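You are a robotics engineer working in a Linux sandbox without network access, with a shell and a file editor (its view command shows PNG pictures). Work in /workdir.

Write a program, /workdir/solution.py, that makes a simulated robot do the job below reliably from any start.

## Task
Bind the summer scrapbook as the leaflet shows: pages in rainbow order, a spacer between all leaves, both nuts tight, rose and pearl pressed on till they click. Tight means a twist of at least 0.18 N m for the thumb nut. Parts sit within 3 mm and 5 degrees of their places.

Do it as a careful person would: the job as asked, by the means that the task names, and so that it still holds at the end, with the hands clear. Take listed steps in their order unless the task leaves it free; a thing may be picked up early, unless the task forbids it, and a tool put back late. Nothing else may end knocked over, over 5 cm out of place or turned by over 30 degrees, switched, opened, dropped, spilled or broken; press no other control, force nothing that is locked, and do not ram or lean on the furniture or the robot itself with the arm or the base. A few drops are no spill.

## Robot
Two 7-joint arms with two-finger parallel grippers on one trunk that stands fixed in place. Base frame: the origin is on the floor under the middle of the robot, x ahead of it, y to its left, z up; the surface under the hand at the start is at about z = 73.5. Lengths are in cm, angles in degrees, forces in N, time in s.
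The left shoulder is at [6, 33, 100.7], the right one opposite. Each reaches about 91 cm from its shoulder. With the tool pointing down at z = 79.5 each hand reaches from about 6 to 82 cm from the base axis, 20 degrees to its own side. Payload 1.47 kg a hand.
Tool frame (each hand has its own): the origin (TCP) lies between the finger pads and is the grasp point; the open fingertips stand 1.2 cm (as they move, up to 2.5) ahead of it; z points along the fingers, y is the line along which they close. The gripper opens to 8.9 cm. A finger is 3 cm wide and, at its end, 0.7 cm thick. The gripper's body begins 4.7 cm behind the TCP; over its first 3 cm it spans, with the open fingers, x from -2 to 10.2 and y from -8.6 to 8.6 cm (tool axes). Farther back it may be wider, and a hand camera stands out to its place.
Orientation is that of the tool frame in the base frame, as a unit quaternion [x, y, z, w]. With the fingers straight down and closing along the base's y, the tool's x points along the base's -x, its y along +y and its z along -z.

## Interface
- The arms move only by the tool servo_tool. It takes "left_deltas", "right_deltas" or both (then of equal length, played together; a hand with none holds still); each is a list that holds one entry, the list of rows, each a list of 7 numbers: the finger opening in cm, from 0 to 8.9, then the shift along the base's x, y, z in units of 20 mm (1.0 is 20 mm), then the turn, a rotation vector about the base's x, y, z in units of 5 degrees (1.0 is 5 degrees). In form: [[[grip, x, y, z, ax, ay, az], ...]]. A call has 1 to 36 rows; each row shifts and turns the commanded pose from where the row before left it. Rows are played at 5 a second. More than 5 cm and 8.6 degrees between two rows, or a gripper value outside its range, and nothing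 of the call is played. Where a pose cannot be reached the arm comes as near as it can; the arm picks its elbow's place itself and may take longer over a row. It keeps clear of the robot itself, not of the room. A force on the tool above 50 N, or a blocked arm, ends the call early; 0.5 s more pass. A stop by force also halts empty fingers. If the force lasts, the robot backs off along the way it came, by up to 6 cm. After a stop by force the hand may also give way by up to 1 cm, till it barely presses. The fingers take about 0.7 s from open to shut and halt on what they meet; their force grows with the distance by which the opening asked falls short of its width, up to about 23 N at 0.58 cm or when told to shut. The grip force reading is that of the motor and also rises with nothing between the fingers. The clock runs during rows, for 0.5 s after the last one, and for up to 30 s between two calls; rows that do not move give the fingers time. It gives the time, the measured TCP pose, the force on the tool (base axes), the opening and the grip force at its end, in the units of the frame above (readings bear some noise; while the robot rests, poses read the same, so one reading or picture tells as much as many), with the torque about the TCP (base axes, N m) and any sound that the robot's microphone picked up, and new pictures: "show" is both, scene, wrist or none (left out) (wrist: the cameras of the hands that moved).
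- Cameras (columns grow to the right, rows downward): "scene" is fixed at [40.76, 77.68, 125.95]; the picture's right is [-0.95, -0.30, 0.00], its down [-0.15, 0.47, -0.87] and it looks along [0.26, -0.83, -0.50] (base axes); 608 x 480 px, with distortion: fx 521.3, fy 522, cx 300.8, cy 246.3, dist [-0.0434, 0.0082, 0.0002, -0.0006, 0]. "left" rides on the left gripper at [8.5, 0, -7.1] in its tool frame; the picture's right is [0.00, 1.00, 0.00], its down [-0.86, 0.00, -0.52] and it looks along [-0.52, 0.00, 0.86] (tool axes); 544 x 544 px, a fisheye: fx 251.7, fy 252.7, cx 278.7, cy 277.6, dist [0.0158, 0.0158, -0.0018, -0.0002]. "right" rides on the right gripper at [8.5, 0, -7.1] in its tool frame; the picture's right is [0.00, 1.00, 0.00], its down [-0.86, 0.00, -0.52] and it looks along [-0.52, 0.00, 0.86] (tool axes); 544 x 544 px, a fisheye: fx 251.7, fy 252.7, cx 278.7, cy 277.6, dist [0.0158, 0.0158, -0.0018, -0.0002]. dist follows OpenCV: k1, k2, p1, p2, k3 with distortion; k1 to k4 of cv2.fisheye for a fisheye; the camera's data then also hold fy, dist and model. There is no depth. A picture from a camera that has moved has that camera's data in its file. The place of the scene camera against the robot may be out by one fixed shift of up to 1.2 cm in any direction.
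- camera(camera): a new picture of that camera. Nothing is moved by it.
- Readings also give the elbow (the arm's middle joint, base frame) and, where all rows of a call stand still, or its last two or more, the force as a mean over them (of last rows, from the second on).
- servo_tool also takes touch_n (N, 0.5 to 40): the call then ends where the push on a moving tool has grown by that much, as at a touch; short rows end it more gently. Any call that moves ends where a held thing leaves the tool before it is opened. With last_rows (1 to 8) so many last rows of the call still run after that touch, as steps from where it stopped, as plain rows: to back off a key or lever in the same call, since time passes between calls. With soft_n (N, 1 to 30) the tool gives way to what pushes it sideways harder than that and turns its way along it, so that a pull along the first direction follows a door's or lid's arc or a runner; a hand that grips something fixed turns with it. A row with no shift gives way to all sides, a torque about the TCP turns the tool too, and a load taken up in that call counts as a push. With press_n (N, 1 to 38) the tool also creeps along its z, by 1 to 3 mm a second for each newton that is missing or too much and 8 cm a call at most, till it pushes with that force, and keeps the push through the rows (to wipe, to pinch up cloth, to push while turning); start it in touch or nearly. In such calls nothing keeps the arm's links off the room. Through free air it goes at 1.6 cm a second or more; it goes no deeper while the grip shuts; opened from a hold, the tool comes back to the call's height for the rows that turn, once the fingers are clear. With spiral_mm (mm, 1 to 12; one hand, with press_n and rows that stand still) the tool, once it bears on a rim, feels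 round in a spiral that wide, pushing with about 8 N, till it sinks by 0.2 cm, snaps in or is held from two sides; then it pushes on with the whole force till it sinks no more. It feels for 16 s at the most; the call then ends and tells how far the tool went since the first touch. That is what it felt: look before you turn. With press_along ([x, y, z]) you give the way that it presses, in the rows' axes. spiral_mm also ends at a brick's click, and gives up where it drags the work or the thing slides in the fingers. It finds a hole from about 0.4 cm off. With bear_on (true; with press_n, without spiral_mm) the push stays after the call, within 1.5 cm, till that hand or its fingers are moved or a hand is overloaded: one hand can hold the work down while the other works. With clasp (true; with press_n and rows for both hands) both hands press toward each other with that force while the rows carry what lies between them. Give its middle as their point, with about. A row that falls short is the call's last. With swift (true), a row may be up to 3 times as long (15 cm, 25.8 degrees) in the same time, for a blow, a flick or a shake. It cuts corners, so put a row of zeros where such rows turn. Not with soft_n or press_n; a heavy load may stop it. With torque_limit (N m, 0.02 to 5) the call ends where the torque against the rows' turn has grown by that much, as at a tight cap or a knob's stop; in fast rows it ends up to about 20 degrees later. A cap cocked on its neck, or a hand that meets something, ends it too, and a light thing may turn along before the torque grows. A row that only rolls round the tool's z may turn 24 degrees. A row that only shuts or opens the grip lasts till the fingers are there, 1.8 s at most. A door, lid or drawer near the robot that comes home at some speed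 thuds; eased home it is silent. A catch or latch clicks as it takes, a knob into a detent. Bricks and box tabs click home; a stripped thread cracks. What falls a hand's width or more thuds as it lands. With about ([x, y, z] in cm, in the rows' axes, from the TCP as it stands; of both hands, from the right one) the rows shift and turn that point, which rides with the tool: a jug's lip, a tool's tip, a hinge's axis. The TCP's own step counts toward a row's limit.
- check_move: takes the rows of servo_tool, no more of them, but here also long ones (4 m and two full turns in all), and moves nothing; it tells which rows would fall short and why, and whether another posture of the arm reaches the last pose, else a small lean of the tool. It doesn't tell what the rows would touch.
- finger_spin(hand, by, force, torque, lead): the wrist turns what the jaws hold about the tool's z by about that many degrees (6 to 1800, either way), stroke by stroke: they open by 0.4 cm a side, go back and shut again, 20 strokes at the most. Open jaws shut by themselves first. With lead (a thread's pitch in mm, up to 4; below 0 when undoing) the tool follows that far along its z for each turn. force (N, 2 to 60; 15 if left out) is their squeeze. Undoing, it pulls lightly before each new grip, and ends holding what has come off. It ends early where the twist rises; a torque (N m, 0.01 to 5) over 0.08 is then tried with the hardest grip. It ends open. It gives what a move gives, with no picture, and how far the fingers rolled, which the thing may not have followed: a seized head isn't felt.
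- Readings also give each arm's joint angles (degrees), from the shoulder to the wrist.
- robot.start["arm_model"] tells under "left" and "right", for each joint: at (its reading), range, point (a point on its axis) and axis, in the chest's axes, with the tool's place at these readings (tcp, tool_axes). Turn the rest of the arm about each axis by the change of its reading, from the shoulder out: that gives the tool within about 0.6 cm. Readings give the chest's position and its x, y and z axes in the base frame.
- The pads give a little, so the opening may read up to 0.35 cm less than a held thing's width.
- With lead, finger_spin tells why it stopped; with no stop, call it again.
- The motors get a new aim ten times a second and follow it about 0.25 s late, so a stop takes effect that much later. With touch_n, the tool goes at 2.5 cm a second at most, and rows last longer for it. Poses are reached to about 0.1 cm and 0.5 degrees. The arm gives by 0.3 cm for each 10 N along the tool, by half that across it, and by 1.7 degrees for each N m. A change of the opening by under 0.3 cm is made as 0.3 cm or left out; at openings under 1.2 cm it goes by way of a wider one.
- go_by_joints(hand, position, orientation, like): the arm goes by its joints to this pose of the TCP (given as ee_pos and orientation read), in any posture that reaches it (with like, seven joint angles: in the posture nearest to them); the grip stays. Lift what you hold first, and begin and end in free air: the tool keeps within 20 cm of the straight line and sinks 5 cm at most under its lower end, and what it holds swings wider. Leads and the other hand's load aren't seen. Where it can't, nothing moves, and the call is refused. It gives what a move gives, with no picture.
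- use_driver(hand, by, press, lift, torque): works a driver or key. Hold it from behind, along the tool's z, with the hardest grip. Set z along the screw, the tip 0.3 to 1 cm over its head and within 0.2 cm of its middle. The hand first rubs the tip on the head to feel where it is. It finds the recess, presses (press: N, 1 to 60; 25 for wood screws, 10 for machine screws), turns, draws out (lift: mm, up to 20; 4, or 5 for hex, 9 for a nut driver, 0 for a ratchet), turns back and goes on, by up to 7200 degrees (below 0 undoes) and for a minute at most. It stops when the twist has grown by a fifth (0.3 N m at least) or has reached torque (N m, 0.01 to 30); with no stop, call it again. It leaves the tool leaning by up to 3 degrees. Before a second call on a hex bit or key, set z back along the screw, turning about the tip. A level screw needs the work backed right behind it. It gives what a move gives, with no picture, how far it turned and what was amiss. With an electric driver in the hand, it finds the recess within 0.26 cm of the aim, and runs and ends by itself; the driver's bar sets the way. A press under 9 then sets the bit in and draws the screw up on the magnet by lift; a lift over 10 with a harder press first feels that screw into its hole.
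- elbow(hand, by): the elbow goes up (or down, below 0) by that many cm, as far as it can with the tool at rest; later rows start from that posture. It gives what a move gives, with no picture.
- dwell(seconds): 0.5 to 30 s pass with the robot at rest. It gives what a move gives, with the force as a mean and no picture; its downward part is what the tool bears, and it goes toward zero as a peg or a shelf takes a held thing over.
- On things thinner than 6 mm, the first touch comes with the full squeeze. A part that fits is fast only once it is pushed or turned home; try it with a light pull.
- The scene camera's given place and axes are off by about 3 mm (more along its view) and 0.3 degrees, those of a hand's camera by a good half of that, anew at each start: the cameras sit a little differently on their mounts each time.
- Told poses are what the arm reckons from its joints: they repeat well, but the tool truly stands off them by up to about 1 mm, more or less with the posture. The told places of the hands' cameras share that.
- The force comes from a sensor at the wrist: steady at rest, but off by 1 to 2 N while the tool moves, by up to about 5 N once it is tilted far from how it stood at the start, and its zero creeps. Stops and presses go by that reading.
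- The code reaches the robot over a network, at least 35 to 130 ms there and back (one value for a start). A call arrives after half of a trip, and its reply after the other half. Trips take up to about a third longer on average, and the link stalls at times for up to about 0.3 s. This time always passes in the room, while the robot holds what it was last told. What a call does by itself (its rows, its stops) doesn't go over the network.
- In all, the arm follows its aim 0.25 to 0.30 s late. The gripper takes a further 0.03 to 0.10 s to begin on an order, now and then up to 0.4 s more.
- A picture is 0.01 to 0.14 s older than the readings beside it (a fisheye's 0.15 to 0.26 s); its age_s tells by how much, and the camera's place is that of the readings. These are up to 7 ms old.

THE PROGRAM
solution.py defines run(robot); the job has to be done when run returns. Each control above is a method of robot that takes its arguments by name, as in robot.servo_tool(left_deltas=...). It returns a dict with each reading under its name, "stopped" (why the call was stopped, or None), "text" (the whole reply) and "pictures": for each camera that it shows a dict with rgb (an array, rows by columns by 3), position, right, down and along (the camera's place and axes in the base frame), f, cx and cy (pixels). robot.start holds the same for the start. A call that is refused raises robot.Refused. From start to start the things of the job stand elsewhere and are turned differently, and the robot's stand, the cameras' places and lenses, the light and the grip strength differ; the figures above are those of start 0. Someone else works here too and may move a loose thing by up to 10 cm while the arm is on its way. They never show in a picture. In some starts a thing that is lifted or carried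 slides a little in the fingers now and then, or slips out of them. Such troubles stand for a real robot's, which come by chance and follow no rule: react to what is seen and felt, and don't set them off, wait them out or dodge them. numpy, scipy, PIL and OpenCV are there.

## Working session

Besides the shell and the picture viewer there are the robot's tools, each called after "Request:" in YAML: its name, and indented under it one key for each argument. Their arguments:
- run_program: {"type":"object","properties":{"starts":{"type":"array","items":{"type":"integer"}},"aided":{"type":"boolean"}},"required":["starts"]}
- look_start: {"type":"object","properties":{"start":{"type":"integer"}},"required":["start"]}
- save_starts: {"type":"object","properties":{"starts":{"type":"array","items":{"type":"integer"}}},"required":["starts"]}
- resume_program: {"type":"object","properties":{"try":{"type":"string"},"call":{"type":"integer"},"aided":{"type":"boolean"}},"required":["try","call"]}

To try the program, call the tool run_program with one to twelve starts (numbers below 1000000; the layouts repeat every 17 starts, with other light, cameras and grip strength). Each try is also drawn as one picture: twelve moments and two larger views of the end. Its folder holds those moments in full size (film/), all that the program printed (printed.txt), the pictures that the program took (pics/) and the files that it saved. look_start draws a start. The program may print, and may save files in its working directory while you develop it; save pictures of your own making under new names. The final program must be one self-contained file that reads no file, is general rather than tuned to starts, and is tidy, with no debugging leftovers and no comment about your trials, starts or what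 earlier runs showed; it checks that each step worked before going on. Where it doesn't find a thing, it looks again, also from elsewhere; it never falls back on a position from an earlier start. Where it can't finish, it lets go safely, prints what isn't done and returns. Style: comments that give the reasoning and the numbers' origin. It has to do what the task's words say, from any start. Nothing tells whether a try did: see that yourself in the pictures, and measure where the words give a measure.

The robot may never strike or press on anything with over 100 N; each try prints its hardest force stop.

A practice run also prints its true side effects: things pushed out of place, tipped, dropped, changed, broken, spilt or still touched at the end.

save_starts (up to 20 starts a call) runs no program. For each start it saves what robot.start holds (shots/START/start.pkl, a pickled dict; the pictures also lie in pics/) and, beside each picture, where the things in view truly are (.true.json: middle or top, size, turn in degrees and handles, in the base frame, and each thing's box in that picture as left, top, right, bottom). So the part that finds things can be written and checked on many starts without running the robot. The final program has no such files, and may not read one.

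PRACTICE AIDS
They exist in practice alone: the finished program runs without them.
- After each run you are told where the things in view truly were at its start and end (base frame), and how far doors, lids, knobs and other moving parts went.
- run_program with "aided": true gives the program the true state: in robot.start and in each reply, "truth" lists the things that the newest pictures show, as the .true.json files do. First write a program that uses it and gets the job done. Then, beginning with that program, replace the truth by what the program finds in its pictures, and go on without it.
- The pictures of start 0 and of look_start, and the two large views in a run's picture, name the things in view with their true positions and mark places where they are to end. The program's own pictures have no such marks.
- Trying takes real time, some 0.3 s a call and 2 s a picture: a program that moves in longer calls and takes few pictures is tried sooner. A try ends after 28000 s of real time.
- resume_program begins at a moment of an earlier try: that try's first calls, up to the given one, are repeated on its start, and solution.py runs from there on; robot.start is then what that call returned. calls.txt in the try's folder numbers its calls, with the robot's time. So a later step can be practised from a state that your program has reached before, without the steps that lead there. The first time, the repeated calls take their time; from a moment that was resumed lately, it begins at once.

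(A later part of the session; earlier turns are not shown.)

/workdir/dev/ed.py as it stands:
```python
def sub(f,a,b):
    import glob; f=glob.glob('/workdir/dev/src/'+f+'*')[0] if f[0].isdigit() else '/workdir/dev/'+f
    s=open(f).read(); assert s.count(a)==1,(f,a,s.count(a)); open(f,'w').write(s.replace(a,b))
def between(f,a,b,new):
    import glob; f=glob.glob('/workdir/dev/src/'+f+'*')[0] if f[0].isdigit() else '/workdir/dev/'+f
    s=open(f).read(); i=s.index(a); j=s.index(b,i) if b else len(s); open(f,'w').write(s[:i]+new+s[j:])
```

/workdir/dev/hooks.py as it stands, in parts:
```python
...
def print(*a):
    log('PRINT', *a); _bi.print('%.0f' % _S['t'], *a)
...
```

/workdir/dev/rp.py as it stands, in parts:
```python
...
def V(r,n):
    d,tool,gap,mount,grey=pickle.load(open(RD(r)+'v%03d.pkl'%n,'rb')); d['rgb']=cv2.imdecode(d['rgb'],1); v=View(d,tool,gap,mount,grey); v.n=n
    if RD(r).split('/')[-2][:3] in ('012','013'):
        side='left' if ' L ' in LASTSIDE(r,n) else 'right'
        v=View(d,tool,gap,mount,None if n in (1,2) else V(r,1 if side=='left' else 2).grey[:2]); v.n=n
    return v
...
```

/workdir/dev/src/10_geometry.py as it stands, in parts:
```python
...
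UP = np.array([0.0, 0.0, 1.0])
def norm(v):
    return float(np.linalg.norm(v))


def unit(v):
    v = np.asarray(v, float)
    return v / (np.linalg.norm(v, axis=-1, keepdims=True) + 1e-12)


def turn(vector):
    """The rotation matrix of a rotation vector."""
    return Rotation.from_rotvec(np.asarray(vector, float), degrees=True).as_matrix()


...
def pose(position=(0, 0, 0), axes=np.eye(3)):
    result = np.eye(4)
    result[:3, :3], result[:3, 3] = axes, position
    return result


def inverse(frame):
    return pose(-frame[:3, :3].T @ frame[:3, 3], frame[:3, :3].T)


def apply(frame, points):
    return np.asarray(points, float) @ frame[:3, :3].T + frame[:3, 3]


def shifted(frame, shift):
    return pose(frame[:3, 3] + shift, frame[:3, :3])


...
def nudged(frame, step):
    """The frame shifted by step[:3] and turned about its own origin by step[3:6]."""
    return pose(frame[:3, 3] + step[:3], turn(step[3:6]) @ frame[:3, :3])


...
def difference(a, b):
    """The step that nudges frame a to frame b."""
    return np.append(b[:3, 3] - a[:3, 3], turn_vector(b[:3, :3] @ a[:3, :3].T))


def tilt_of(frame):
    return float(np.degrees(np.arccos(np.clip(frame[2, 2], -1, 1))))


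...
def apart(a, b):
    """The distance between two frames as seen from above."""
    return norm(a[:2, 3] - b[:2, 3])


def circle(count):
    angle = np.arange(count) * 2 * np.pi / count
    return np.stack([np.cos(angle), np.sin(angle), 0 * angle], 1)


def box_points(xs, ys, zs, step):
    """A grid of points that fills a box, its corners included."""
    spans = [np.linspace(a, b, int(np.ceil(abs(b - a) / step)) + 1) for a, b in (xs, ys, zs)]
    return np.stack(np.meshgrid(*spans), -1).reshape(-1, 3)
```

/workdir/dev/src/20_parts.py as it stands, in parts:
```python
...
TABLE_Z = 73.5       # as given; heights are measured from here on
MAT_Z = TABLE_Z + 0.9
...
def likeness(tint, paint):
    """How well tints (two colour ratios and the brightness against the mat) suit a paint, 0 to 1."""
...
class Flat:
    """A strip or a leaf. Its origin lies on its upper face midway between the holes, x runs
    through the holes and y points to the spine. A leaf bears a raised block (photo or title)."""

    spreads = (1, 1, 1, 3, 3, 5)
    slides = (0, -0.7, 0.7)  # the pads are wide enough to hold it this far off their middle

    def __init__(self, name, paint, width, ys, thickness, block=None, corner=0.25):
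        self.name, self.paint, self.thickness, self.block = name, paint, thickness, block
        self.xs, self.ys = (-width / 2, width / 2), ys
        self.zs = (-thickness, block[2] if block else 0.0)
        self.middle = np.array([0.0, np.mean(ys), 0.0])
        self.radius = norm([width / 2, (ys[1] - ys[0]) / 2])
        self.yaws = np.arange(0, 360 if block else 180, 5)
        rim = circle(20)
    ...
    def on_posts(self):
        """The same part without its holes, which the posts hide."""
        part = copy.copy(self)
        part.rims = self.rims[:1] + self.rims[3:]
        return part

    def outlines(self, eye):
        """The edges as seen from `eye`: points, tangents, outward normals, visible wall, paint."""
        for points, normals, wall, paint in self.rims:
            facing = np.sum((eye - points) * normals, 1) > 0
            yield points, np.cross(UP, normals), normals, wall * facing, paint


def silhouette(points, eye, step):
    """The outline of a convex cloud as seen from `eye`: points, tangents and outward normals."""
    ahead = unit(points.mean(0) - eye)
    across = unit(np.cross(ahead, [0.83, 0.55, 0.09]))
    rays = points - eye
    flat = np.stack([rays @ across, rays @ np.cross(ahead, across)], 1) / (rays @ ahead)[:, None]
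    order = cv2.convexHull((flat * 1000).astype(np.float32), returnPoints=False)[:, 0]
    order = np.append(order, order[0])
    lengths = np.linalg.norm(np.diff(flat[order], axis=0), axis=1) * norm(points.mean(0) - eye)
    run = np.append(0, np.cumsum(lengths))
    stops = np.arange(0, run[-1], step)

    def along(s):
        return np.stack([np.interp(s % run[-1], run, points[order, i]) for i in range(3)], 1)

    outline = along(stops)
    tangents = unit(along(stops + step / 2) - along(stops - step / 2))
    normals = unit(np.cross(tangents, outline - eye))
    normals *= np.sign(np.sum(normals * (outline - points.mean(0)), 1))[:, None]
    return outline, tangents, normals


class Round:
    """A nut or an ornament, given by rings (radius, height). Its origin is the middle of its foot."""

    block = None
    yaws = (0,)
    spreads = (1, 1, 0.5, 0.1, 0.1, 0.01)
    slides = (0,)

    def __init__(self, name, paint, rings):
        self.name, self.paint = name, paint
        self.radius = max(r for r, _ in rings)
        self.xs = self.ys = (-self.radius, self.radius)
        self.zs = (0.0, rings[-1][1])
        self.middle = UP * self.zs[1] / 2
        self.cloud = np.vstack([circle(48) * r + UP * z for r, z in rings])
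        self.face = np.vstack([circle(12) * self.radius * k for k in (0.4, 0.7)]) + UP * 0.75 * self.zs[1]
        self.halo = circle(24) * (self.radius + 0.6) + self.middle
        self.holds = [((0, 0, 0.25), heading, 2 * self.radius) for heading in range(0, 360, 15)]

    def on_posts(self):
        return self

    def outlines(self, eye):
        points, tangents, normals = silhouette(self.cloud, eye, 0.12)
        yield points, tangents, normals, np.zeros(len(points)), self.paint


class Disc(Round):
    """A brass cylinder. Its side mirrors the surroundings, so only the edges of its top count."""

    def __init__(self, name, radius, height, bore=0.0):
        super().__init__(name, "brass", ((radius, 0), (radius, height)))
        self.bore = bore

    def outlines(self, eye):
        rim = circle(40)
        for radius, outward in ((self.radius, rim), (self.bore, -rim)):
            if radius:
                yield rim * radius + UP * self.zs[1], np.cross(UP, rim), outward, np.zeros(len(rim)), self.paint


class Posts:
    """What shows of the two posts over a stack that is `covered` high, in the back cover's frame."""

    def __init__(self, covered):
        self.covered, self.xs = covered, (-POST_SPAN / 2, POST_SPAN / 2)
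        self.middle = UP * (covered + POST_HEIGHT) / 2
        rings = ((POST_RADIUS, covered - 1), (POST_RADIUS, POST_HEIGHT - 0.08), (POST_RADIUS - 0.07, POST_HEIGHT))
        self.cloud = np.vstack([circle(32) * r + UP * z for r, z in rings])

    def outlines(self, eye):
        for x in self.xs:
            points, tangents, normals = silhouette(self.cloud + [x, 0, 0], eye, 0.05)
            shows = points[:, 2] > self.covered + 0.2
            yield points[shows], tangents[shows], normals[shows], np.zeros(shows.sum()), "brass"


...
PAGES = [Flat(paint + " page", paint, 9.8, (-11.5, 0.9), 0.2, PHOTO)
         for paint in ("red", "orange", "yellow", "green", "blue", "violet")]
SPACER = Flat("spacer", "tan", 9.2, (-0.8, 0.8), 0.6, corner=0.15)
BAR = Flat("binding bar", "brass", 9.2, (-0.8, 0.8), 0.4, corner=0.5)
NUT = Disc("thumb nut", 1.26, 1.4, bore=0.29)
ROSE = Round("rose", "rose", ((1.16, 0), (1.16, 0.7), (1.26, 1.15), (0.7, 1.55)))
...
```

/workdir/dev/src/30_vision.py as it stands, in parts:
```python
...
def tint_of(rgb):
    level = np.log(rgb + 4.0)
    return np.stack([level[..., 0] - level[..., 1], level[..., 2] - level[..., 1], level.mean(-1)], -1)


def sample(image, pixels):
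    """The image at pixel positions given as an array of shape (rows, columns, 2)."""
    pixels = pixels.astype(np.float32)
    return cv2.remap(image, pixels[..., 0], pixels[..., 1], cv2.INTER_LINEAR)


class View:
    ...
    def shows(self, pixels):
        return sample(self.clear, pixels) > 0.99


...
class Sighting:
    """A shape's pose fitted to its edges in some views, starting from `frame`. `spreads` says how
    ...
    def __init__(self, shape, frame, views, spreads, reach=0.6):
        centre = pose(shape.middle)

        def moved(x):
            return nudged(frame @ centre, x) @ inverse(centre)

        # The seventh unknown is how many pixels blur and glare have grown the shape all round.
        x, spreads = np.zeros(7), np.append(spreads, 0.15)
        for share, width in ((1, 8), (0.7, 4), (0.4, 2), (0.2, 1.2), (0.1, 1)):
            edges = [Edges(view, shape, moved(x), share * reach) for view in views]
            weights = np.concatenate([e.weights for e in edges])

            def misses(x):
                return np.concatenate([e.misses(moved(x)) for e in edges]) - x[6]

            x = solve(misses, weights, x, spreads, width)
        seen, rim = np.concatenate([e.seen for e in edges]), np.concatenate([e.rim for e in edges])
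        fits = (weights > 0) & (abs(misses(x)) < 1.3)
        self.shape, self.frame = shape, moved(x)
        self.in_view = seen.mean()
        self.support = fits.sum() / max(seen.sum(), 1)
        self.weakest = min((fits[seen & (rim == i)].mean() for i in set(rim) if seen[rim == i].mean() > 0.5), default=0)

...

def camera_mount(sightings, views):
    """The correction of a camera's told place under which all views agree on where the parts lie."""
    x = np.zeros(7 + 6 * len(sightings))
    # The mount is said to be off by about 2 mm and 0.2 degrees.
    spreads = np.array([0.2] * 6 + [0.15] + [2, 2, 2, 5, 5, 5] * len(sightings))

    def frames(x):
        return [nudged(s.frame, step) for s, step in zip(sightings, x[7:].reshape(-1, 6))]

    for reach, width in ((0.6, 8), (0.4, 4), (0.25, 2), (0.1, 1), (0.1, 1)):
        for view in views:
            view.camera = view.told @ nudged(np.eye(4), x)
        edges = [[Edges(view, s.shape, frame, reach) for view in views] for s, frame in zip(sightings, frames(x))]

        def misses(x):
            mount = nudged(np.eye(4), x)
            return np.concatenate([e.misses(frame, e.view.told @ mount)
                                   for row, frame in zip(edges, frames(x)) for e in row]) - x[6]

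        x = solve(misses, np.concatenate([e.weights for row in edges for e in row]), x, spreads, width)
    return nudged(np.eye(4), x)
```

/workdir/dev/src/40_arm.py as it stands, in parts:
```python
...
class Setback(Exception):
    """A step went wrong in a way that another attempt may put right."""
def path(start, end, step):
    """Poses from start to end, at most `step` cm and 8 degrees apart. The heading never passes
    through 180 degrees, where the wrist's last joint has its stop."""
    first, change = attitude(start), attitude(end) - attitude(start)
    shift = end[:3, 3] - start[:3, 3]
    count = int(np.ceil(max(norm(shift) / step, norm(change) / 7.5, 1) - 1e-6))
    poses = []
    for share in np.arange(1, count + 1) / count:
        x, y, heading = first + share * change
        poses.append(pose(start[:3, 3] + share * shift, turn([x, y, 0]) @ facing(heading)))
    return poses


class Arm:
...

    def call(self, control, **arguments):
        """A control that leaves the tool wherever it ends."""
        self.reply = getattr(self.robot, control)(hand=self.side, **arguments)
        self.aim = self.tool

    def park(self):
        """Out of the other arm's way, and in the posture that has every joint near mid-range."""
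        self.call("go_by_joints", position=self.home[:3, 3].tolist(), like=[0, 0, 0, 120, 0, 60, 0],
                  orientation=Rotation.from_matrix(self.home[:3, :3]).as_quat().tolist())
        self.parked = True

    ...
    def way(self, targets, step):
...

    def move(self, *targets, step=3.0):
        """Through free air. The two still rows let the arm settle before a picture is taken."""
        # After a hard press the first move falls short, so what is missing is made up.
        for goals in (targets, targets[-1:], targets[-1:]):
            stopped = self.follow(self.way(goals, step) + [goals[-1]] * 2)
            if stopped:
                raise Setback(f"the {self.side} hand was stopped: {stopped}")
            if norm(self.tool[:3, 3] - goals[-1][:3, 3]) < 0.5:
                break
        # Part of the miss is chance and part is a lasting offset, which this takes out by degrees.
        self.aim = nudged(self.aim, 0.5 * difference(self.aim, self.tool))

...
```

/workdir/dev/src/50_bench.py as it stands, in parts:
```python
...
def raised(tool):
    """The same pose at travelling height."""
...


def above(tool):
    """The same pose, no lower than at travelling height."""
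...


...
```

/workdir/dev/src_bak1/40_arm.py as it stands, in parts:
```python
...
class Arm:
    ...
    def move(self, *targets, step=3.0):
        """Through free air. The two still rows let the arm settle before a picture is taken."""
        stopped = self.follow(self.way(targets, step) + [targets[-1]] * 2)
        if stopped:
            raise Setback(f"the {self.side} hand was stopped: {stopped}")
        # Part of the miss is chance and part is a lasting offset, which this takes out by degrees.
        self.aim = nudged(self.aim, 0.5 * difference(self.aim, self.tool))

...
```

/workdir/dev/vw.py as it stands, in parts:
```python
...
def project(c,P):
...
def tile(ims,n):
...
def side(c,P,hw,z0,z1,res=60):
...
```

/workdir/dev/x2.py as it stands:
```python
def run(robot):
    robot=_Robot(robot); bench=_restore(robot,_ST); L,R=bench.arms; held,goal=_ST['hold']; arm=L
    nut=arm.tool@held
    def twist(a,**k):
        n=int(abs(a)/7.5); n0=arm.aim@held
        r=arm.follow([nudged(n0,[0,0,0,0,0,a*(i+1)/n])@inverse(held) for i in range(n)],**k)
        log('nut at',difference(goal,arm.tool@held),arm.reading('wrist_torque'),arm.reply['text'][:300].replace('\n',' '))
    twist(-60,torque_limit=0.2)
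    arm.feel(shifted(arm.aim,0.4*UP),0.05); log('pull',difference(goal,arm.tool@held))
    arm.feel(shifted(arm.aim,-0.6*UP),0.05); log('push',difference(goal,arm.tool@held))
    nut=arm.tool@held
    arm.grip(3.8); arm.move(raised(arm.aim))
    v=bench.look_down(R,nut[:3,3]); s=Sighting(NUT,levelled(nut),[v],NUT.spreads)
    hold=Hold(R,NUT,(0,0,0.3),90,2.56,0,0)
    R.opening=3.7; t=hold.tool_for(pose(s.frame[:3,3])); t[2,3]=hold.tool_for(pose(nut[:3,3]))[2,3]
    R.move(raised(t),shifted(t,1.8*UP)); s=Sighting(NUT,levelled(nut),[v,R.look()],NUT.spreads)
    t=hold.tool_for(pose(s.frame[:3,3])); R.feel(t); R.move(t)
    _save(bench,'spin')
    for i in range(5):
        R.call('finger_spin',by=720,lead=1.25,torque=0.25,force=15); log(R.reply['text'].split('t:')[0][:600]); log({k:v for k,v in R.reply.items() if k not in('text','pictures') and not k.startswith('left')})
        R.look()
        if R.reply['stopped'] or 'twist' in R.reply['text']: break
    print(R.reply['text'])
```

```bash
cd /workdir/dev; python - <<'E'
from ed import *
between('40','    def call(self, control','    def park','''    def command(self, control, **arguments):
        try:
            self.reply = getattr(self.robot, control)(**arguments)
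        except self.robot.Refused as refusal:
            raise Setback(f"the {self.side} arm refused a move: {refusal}") from refusal
        self.clicks += any(sound in str(self.reply.get("heard")) for sound in ("snap", "click"))

''')
between('40','        self.call("go_by_joints"','    def way','''        self.command("go_by_joints", hand=self.side, position=self.home[:3, 3].tolist(), like=[0, 0, 0, 120, 0, 60, 0],
                     orientation=Rotation.from_matrix(self.home[:3, :3]).as_quat().tolist())
        self.aim, self.parked = self.tool, True

    def follow(self, poses, **options):
        """Plays one row for each pose. Gives the reason if the tool did not get to the last."""
        self.parked = False
        for first in range(0, len(poses), 36):
            rows, aim = [], self.aim
            for target in poses[first:first + 36]:
                # The robot rounds each row to 0.01 cm and degrees; left to it, that would add up.
                step = np.round(difference(aim, target), 2)
                rows.append([float(self.opening), *(step / [2, 2, 2, 5, 5, 5]).tolist()])
                aim = nudged(aim, step)
            self.command("servo_tool", **{self.side + "_deltas": [rows]}, **options)
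            short = norm(difference(aim, self.tool) / [1, 1, 1, 8, 8, 8]) > 0.5
            self.aim = self.tool if self.reply["stopped"] or short or "press_n" in options else aim
            if self.reply["stopped"] or short:
                return self.reply["stopped"] or "it fell short"
        return None

''')
between('40','        # After a hard press the first move','        # Part of the miss','''        stopped = self.follow(self.way(targets, step) + [targets[-1]] * 2)
        if stopped:
            raise Setback(f"the {self.side} hand did not arrive: {stopped}")
''')
sub('40','''    count = int(np.ceil(max(norm(shift) / step, norm(change) / 7.5, 1) - 1e-6))''','''    count = int(np.ceil(max(norm(shift) / step, (norm(change[:2]) + abs(change[2])) / 8, 1) - 1e-6))''')
sub('75','''    arm.move(raised(arm.aim))
    if bench.clicks''','''    arm.follow([shifted(arm.aim, 3 * UP)] * 3)  # part of this only takes the push off
    if bench.clicks''')

# ---- parts
sub('20','''    spreads = (1, 1, 1, 3, 3, 5)
    slides = (0, -0.7, 0.7)  # the pads are wide enough to hold it this far off their middle
''','''    spreads = (1, 1, 1, 3, 3, 5)
''')
sub('20','''    def outlines(self, eye):
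        """The edges as seen''','''    def postures(self, frame):
        """The poses that a rough one may stand for. A strip is the same on both sides."""
        if not self.block and frame[2, 2] < 0:
            frame = frame @ pose(-self.thickness * UP, turn([180, 0, 0]))
        centre = pose(self.middle)
        others = [UP * 180] if self.block else [[90, 0, 0], [-90, 0, 0]]
        return [frame] + [frame @ centre @ pose(axes=turn(other)) @ inverse(centre) for other in others]

    def outlines(self, eye):
        """The edges as seen''')
sub('20','''    slides = (0,)
''','')
sub('20','''    def outlines(self, eye):
        points, tangents, normals = silhouette(self.cloud, eye, 0.12)''','''    def postures(self, frame):
        """Upright, leaning, on its side and upside down, which its colour alone does not tell apart."""
        tips = [[0, 0, 0], *(45 * circle(6)), *(90 * circle(10)), *(135 * circle(4)), [180, 0, 0]]
        return [pose(apply(frame, self.middle), turn(tip)) @ pose(-self.middle) for tip in tips]

    def outlines(self, eye):
        points, tangents, normals = silhouette(self.cloud, eye, 0.12)''')
between('20','class Disc(Round):','class Posts:','''class Disc(Round):
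    """A brass cylinder, perhaps with a bore and a collar (radius, height) under it. Its side mirrors
    the surroundings, so where an end shows well, only the circles of that end count."""

    def __init__(self, name, radius, height, bore=0.0, collar=(0.0, 0.0)):
        super().__init__(name, "brass", ((radius, collar[1]), (radius, height)))
        self.top = [(radius, height, 1), (bore, height, -1)]
        self.bottom = [(*collar[:1], 0, 1), (radius, collar[1], 1), (bore, 0, -1)]

    def outlines(self, eye):
        elevation, rim = unit(eye - self.middle)[2], circle(40)
        circles = self.top if elevation > 0 else self.bottom
        if abs(elevation) < 0.5:
            yield from super().outlines(eye)
            circles, rim = self.bottom[:1] * (elevation < 0.2), rim[rim @ unit(eye) > 0.3]
        for radius, z, outward in circles:
            if radius:
                normals = outward * rim if abs(elevation) >= 0.5 else np.tile(-UP, (len(rim), 1))
                yield rim * radius + UP * z, np.cross(UP, rim), normals, np.zeros(len(rim)), self.paint


''')
sub('20','NUT = Disc("thumb nut", 1.26, 1.4, bore=0.29)','NUT = Disc("thumb nut", 1.26, 1.4, bore=0.29, collar=(0.66, 0.3))')
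sub('30','def camera_mount(','''def rough_poses(shape, views, centre, half, count):
    """Poses in any attitude, near `centre`, that the part's paint suggests in all the views."""
    maps = [cv2.GaussianBlur(likeness(tint_of(view.rgb) - view.grey, shape.paint).astype(np.float32), (0, 0), 1.5)
            for view in views]

    def paint(points):
        pixels = [view.project(points) for view in views]
        shown = [view.shows(p) for view, p in zip(views, pixels)]
        return sum(sample(m, p) * s for m, p, s in zip(maps, pixels, shown)) / np.maximum(sum(shown), 2)

    def contrast(places, turns):
        inside, outside = (paint(places[:, None] + (p[::len(p) // 40 + 1] - shape.middle) @ turns.transpose(0, 2, 1))
                           for p in (shape.face, shape.halo))
        return inside.mean(1) - 0.6 * outside.mean(1)

    cells = box_points(centre[0] + [-half, half], centre[1] + [-half, half], (TABLE_Z + 0.5, MAT_Z + 9), 0.5)
    weights = paint(cells.reshape(-1, 20, 3)).ravel() ** 4 + 1e-12
    # Random poses are laid through the painted places, and the best of them climb to a better fit.
    dice = np.random.default_rng(0)
    turns = Rotation.random(6000, dice).as_matrix()
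    turns[turns[:, 2, 2] < 0] *= [1, -1, -1]
    anchors = dice.choice(shape.face - shape.middle, len(turns))
    places = dice.choice(cells, len(turns), p=weights / weights.sum()) - (turns @ anchors[..., None])[..., 0]
    scores = contrast(places, turns)
    for keep, stride in [(600, 1.0)] * 6 + [(300, 0.6)] * 10 + [(150, 0.3)] * 14:
        best = np.argsort(-scores)[:keep]
        places, turns, scores = places[best], turns[best], scores[best]
        new_places = places + dice.normal(0, 0.5 * stride, places.shape)
        new_turns = turn(dice.normal(0, 12 * stride, places.shape)) @ turns
        new_scores = contrast(new_places, new_turns)
        better = new_scores > scores
        places[better], turns[better], scores[better] = new_places[better], new_turns[better], new_scores[better]
    poses = []
    while len(poses) < count and scores.max() > 0.12:
        best = scores.argmax()
        poses.append(pose(places[best], turns[best]) @ pose(-shape.middle))
        scores[np.linalg.norm(places - places[best], axis=1) < 1.5] = 0
    return poses


def camera_mount(''')
E
cat > h1.py <<'E'
from rp import *
D=[('028*',NUT,[6,7,8,9,10],[55.7,19.1]),('028*',NUT,[14,15,16,17,18],[54.3,7.1]),('028*',ROSE,[21,22,23,24,25],[55.6,-22.3]),('028*',SPACER,[37,38,39,40,41],[59.3,-9.9]),('028*',SPACER,[44,45,46,47,48],[67.3,-16.9]),('028*',BAR,[51,52,53,54,55],[59.8,-1.9]),
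('025_start45',PAGES[4],[76,77,79,81,83],[58,-12]),('025_start44',NUT,[109,110,104,108],[64.8,0.7]),('025_start48',ROSE,[118,119,120,121],[80,-33])]
if __name__=='__main__':
  for r,sh,ns,c in D:
    vs=[V(r,n) for n in ns]; t=time.time(); P=rough_poses(sh,vs,np.array(c+[76.]),13,4); print(sh.name,'%.1fs'%(time.time()-t))
    for p in P:
        ss=[Sighting(sh,q,vs,(1,1,1,15,15,15),0.6) for q in sh.postures(p)]; ss.sort(key=lambda s:-s.support)
        print('   ',apply(p,sh.middle),'%.0f'%tilt_of(p),'->',*['%s t%.0f s%.2f w%.2f |'%(np.round(s.middle,1),tilt_of(s.frame),s.support,s.weakest) for s in ss[:3]])
E
time python h1.py
```

```text
thumb nut 0.6sTraceback (most recent call last):
  File "/workdir/dev/h1.py", line 8, in <module>
    ss=[Sighting(sh,q,vs,(1,1,1,15,15,15),0.6) for q in sh.postures(p)]; ss.sort(key=lambda s:-s.support)
        ~~~~~~~~^^^^^^^^^^^^^^^^^^^^^^^^^^^^^^
  File "/workdir/dev/src/30_vision.py", line 147, in __init__
    edges = [Edges(view, shape, moved(x), share * reach) for view in views]
             ~~~~~^^^^^^^^^^^^^^^^^^^^^^^^^^^^^^^^^^^^^^
  File "/workdir/dev/src/30_vision.py", line 82, in __init__
    found = [self._seek(view, frame, span, *outline) for outline in shape.outlines(eye)
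                                                                    ~~~~~~~~~~~~~~^^^^^
  File "/workdir/dev/src/20_parts.py", line 171, in outlines
    circles, rim = self.bottom[:1] * (elevation < 0.2), rim[rim @ unit(eye) > 0.3]
                   ~~~~~~~~~~~~~~~~^~~~~~~~~~~~~~~~~~~
TypeError: can't multiply sequence by non-int of type 'numpy.bool'

real	0m1.732s
user	0m0.847s
sys	0m0.247s
```

```bash
cd /workdir/dev; python - <<'E'
from ed import *
between('20','        self.top = [(radius','class Posts:','''        self.collar = collar[0]
        self.top = [(radius, height, 1), (bore, height, -1)]
        self.bottom = [(radius, collar[1], 1), (self.collar, 0, 1), (bore, 0, -1)]

    def outlines(self, eye):
        rim, elevation = circle(40), unit(eye - self.middle)[2]
        if abs(elevation) > 0.4:
            for radius, z, outward in self.top if elevation > 0 else self.bottom:
                if radius:
                    yield rim * radius + UP * z, np.cross(UP, rim), outward * rim, np.zeros(len(rim)), self.paint
            return
        yield from super().outlines(eye)
        if self.collar and abs(elevation) < 0.25:
            near = rim[rim @ unit(eye) > 0.3]
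            yield near * self.collar, np.cross(UP, near), 0 * near - UP, np.zeros(len(near)), self.paint


''')
E
time python h1.py
```

```text
thumb nut 0.3s
    [56.46 22.96 75.34] 6 -> [56.4 22.8 75.1] t0 s1.00 w0.99 | [56.4 22.8 75.1] t1 s1.00 w0.99 | [56.5 22.8 75.1] t1 s0.99 w0.99 |
thumb nut 0.3s
    [54.01  9.94 75.78] 65 -> [54.3  9.8 75.7] t94 s0.84 w0.79 | [54.3  9.8 75.4] t18 s0.62 w0.56 | [54.   9.7 76. ] t139 s0.56 w0.47 |
rose 0.3s
    [ 56.52 -17.78  75.34] 7 -> [ 56.4 -17.8  75.2] t2 s0.85 w0.85 | [ 56.5 -17.8  75.4] t13 s0.83 w0.83 | [ 56.4 -17.8  75.1] t169 s0.80 w0.80 |
spacer 0.3s
    [59.19 -6.18 77.42] 34 -> [58.9 -6.3 77.7] t37 s0.98 w0.97 | [59.  -5.9 77.2] t89 s0.40 w0.38 | [59.  -5.9 77.2] t91 s0.39 w0.37 |
    [57.99 -6.06 76.5 ] 48 -> [58.6 -6.3 77.5] t41 s0.67 w0.23 | [58.2 -6.  76.6] t106 s0.40 w0.16 | [58.1 -6.  76.6] t74 s0.40 w0.17 |
    [60.24 -6.41 79.17] 48 -> [60.  -6.4 79. ] t43 s0.51 w0.05 | [60.1 -6.6 79.2] t113 s0.35 w0.11 | [60.1 -6.6 79.2] t67 s0.35 w0.12 |
    [57.04 -5.83 75.16] 55 -> [57.5 -6.1 76.1] t52 s0.43 w0.04 | [57.  -5.8 75.7] t102 s0.37 w0.18 | [57.  -5.8 75.6] t78 s0.37 w0.17 |
spacer 0.3s
    [ 67.08 -13.    79.7 ] 29 -> [ 67.3 -13.   80. ] t1 s0.97 w0.92 | [ 67.2 -13.   79.5] t51 s0.33 w0.29 | [ 67.2 -13.   79.5] t128 s0.33 w0.28 |
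    [59.16 -6.15 77.27] 141 -> [58.9 -6.2 77.6] t37 s0.88 w0.76 | [59.  -6.6 78.4] t115 s0.54 w0.32 | [58.9 -6.6 78.4] t65 s0.53 w0.32 |
    [ 68.87 -13.07  79.71] 1 -> [ 69.2 -13.   80. ] t0 s0.64 w0.10 | [ 69.3 -13.3  79.8] t76 s0.30 w0.14 | [ 69.3 -13.3  79.8] t105 s0.30 w0.14 |
    [57.62 -5.71 75.87] 46 -> [58.2 -6.  76.7] t44 s0.44 w0.28 | [58.1 -5.9 76.4] t64 s0.43 w0.39 | [58.1 -6.  76.4] t116 s0.41 w0.37 |
binding bar 0.3s
    [59.61  1.32 74.8 ] 18 -> [59.7  1.2 75.1] t18 s0.99 w0.99 | [59.7  1.2 74.8] t49 s0.53 w0.40 | [59.7  1.2 74.8] t131 s0.53 w0.39 |
    [59.41  1.54 73.17] 32 -> [59.4  1.5 73.7] t29 s0.65 w0.42 | [59.3  1.6 73.5] t65 s0.39 w0.26 | [59.3  1.6 73.5] t116 s0.38 w0.25 |
    [57.99  1.38 74.81] 31 -> [57.8  1.4 75.1] t20 s0.68 w0.25 | [57.7  1.3 74.5] t53 s0.45 w0.36 | [57.7  1.3 74.5] t127 s0.44 w0.34 |
    [57.16  1.9  72.47] 79 -> [57.3  2.  71.9] t74 s0.50 w0.46 | [57.3  2.  72.2] t86 s0.43 w0.42 | [57.3  2.  72.2] t95 s0.43 w0.41 |
blue page 0.5s
    [ 61.23 -10.99  80.04] 59 -> [ 60.6 -11.   78.8] t59 s0.66 w0.22 | [ 61.3 -11.1  80.1] t57 s0.55 w0.49 |
    [61.08 -9.86 78.99] 60 -> [ 61.  -10.   78.8] t60 s0.54 w0.28 | [60.6 -9.8 78.1] t60 s0.46 w0.38 |
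    [60.91 -8.99 76.45] 67 -> [61.1 -9.3 76.6] t66 s0.48 w0.28 | [60.8 -9.1 76.5] t65 s0.48 w0.45 |
    [ 62.45 -10.93  81.02] 79 -> [ 62.4 -11.   81. ] t76 s0.48 w0.39 | [ 62.6 -10.9  81.6] t76 s0.40 w0.31 |
thumb nut 0.2s
    [74.4  -3.2  82.41] 9 -> [74.4 -3.1 82.1] t1 s0.99 w1.00 | [74.4 -3.1 82.1] t1 s0.99 w1.00 | [74.4 -3.2 82.1] t12 s0.79 w0.00 |
    [69.16 -1.82 81.6 ] 71 -> [69.2 -2.2 81.6] t92 s0.64 w0.55 | [68.8 -1.1 82.5] t121 s0.63 w0.64 | [69.2 -1.3 82.7] t85 s0.54 w0.48 |
    [68.31 -2.93 80.7 ] 14 -> [68.  -3.1 80.5] t58 s0.66 w0.72 | [68.1 -2.9 81. ] t80 s0.60 w0.56 | [68.1 -3.4 80.1] t52 s0.57 w0.54 |
    [75.23 -3.89 81.05] 47 -> [74.4 -3.1 82.1] t1 s0.99 w1.00 | [74.7 -3.5 82.2] t47 s0.76 w0.00 | [74.6 -3.2 82.1] t167 s0.60 w0.00 |
rose 0.3s
    [ 80.13 -33.04  74.49] 5 -> [ 80.3 -33.   74.8] t40 s0.81 w0.81 | [ 80.2 -33.   74.7] t147 s0.80 w0.80 | [ 80.2 -33.   74.6] t148 s0.79 w0.79 |
real	0m17.022s
user	0m16.110s
sys	0m0.530s
```

```bash
cd /workdir/dev; python - <<'E'
from ed import *
# ---------- parts
between('20','''        """The edges as seen from `eye`''','def silhouette','''        """The edges as seen from `eye`: points, tangents, outward normals, visible wall, paint."""
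        elevation = unit(eye - self.middle)[2]
        # Holes show only from well off the part's plane, and the block only from above.
        for points, normals, wall, paint in self.rims[:1 if abs(elevation) < 0.25 else 3 if elevation < 0 else 4]:
            facing = np.sum((eye - points) * normals, 1) > 0
            yield points - self.thickness * UP * (elevation < 0), np.cross(UP, normals), normals, wall * facing, paint


''')
sub('20','''        part.rims = self.rims[:1] + self.rims[3:]''','''        part.rims = self.rims[:1] + self.rims[3:]''')
between('20','        """The poses that a rough one','    def outlines','''        """The poses that a rough one may stand for: end for end, face down, or a strip on its side."""
        centre = pose(self.middle)
        others = ([0, 0, 180], [0, 180, 0], [180, 0, 0]) if self.block else ([60, 0, 0], [-60, 0, 0])
        return [frame] + [frame @ centre @ pose(axes=turn(other)) @ inverse(centre) for other in others]

''')
# ---------- vision
sub('30','self.shape, self.frame = shape, moved(x)','self.shape, self.frame, self.views = shape, moved(x), views')
between('30','def rough_poses(','def camera_mount(','''def rough_poses(shape, views, cells):
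    """Poses in any attitude, somewhere in the cells, that the part's paint suggests in all the views."""
    maps = [cv2.GaussianBlur(likeness(tint_of(view.rgb) - view.grey, shape.paint).astype(np.float32), (0, 0), 1.5)
            for view in views]

    def paint(points):
        pixels = [view.project(points) for view in views]
        shown = [view.shows(p) for view, p in zip(views, pixels)]
        return sum(sample(m, p) * s for m, p, s in zip(maps, pixels, shown)) / np.maximum(sum(shown), 2)

    def contrast(places, turns):
        inside, outside = (paint(places[:, None] + (p[::len(p) // 60 + 1] - shape.middle) @ turns.transpose(0, 2, 1))
                           for p in (shape.face, shape.halo))
        return inside.mean(1) - 0.6 * outside.mean(1)

    weights, dice = paint(cells[None])[0].astype(float) ** 4, np.random.default_rng(0)
    for _ in range(5):
        if weights.max() < 0.2 ** 4:
            return
        # Random poses are laid through the painted places, and the best of them climb to a better fit.
        turns = Rotation.random(6000, dice).as_matrix()
        turns[turns[:, 2, 2] < 0] *= [1, -1, -1]
        anchors = dice.choice(shape.face - shape.middle, len(turns))
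        places = dice.choice(cells, len(turns), p=weights / weights.sum()) - (turns @ anchors[..., None])[..., 0]
        scores = contrast(places, turns)
        for keep, stride in [(600, 1.0)] * 10 + [(200, 0.6)] * 20 + [(60, 0.25)] * 30:
            best = np.argsort(-scores)[:keep]
            places, turns, scores = places[best], turns[best], scores[best]
            new_places = places + dice.normal(0, 0.5 * stride, places.shape)
            new_turns = turn(dice.normal(0, 12 * stride, places.shape)) @ turns
            new_scores = contrast(new_places, new_turns)
            better = new_scores > scores
            places[better], turns[better], scores[better] = new_places[better], new_turns[better], new_scores[better]
        frame = pose(places[scores.argmax()], turns[scores.argmax()]) @ pose(-shape.middle)
        if scores.max() > 0.1:
            yield frame
        # The next round leaves this part's place out.
        box = np.array([shape.xs, shape.ys, shape.zs]) + [-1.0, 1.0]
        weights[within(apply(inverse(frame), cells), box)] = 0


def identify(shape, rough, views):
    """The sighting that a rough pose leads to, or None if it was a look-alike."""
    free = (1, 1, 1, 15, 15, 15)
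    sightings = [Sighting(shape, guess, views, free, 0.8) for guess in shape.postures(rough)]
    best = max(sightings, key=lambda s: s.support + 0.03 * s.frame[2, 2])
    best = Sighting(shape, best.frame, views, free, 0.4)
    return best if best.support > 0.65 and best.weakest > 0.35 else None


''')
open('src/10_geometry.py','a').write('''def within(points, box):
    """Which points lie inside a box, given by its x, y and z ranges."""
    low, high = np.transpose(box)
    return ((points > low) & (points < high)).all(-1)


''')
E
cat > h1.py <<'E'
from rp import *
D=[('028*',NUT,[6,7,8,9,10],[55.7,19.1]),('028*',NUT,[14,15,16,17,18],[54.3,7.1]),('028*',ROSE,[21,22,23,24,25],[55.6,-22.3]),('028*',SPACER,[37,38,39,40,41],[59.3,-9.9]),('028*',SPACER,[44,45,46,47,48],[67.3,-16.9]),('028*',BAR,[51,52,53,54,55],[59.8,-1.9]),
('025_start45',PAGES[4],[76,77,79,81,83],[58,-12]),('025_start44',NUT,[109,110,104,108],[64.8,0.7]),('025_start48',ROSE,[118,119,120,121],[80,-33])]
def test(r,sh,ns,c):
    vs=[V(r,n) for n in ns]; t=time.time(); cells=box_points(c[0]+np.array([-13,13]),c[1]+np.array([-13,13]),(74,83.4),0.6); print(sh.name,len(cells))
    for p in rough_poses(sh,vs,cells):
        ss=[Sighting(sh,q,vs,(1,1,1,15,15,15),0.8) for q in sh.postures(p)]; ss.sort(key=lambda s:-s.support)
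        s=identify(sh,p,vs)
        print('   ',np.round(apply(p,sh.middle),1),'%.0f'%tilt_of(p),'->',*['%s t%.0f s%.2f w%.2f |'%(np.round(s.middle,1),tilt_of(s.frame),s.support,s.weakest) for s in ss[:2]+[s]*bool(s)])
if __name__=='__main__':
  for d in D: test(*d)
E
time python h1.py
```

```text
thumb nut 34425Traceback (most recent call last):
  File "/workdir/dev/h1.py", line 11, in <module>
    for d in D: test(*d)
                ~~~~^^^^
  File "/workdir/dev/h1.py", line 6, in test
    for p in rough_poses(sh,vs,cells):
             ~~~~~~~~~~~^^^^^^^^^^^^^
  File "/workdir/dev/src/30_vision.py", line 262, in rough_poses
    weights, dice = paint(cells[None])[0].astype(float) ** 4, np.random.default_rng(0)
                    ~~~~~^^^^^^^^^^^^^
  File "/workdir/dev/src/30_vision.py", line 254, in paint
    shown = [view.shows(p) for view, p in zip(views, pixels)]
             ~~~~~~~~~~^^^
  File "/workdir/dev/src/30_vision.py", line 70, in shows
    return sample(self.clear, pixels) > 0.99
           ~~~~~~^^^^^^^^^^^^^^^^^^^^
  File "/workdir/dev/src/30_vision.py", line 13, in sample
    return cv2.remap(image, pixels[..., 0], pixels[..., 1], cv2.INTER_LINEAR)
           ~~~~~~~~~^^^^^^^^^^^^^^^^^^^^^^^^^^^^^^^^^^^^^^^^^^^^^^^^^^^^^^^^^
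cv2.error: OpenCV(4.12.0) /io/opencv/modules/imgproc/src/imgwarp.cpp:1713: error: (-215:Assertion failed) dst.cols < SHRT_MAX && dst.rows < SHRT_MAX && src.cols < SHRT_MAX && src.rows < SHRT_MAX in function 'remap'


real	0m0.635s
user	0m0.566s
sys	0m0.111s
```

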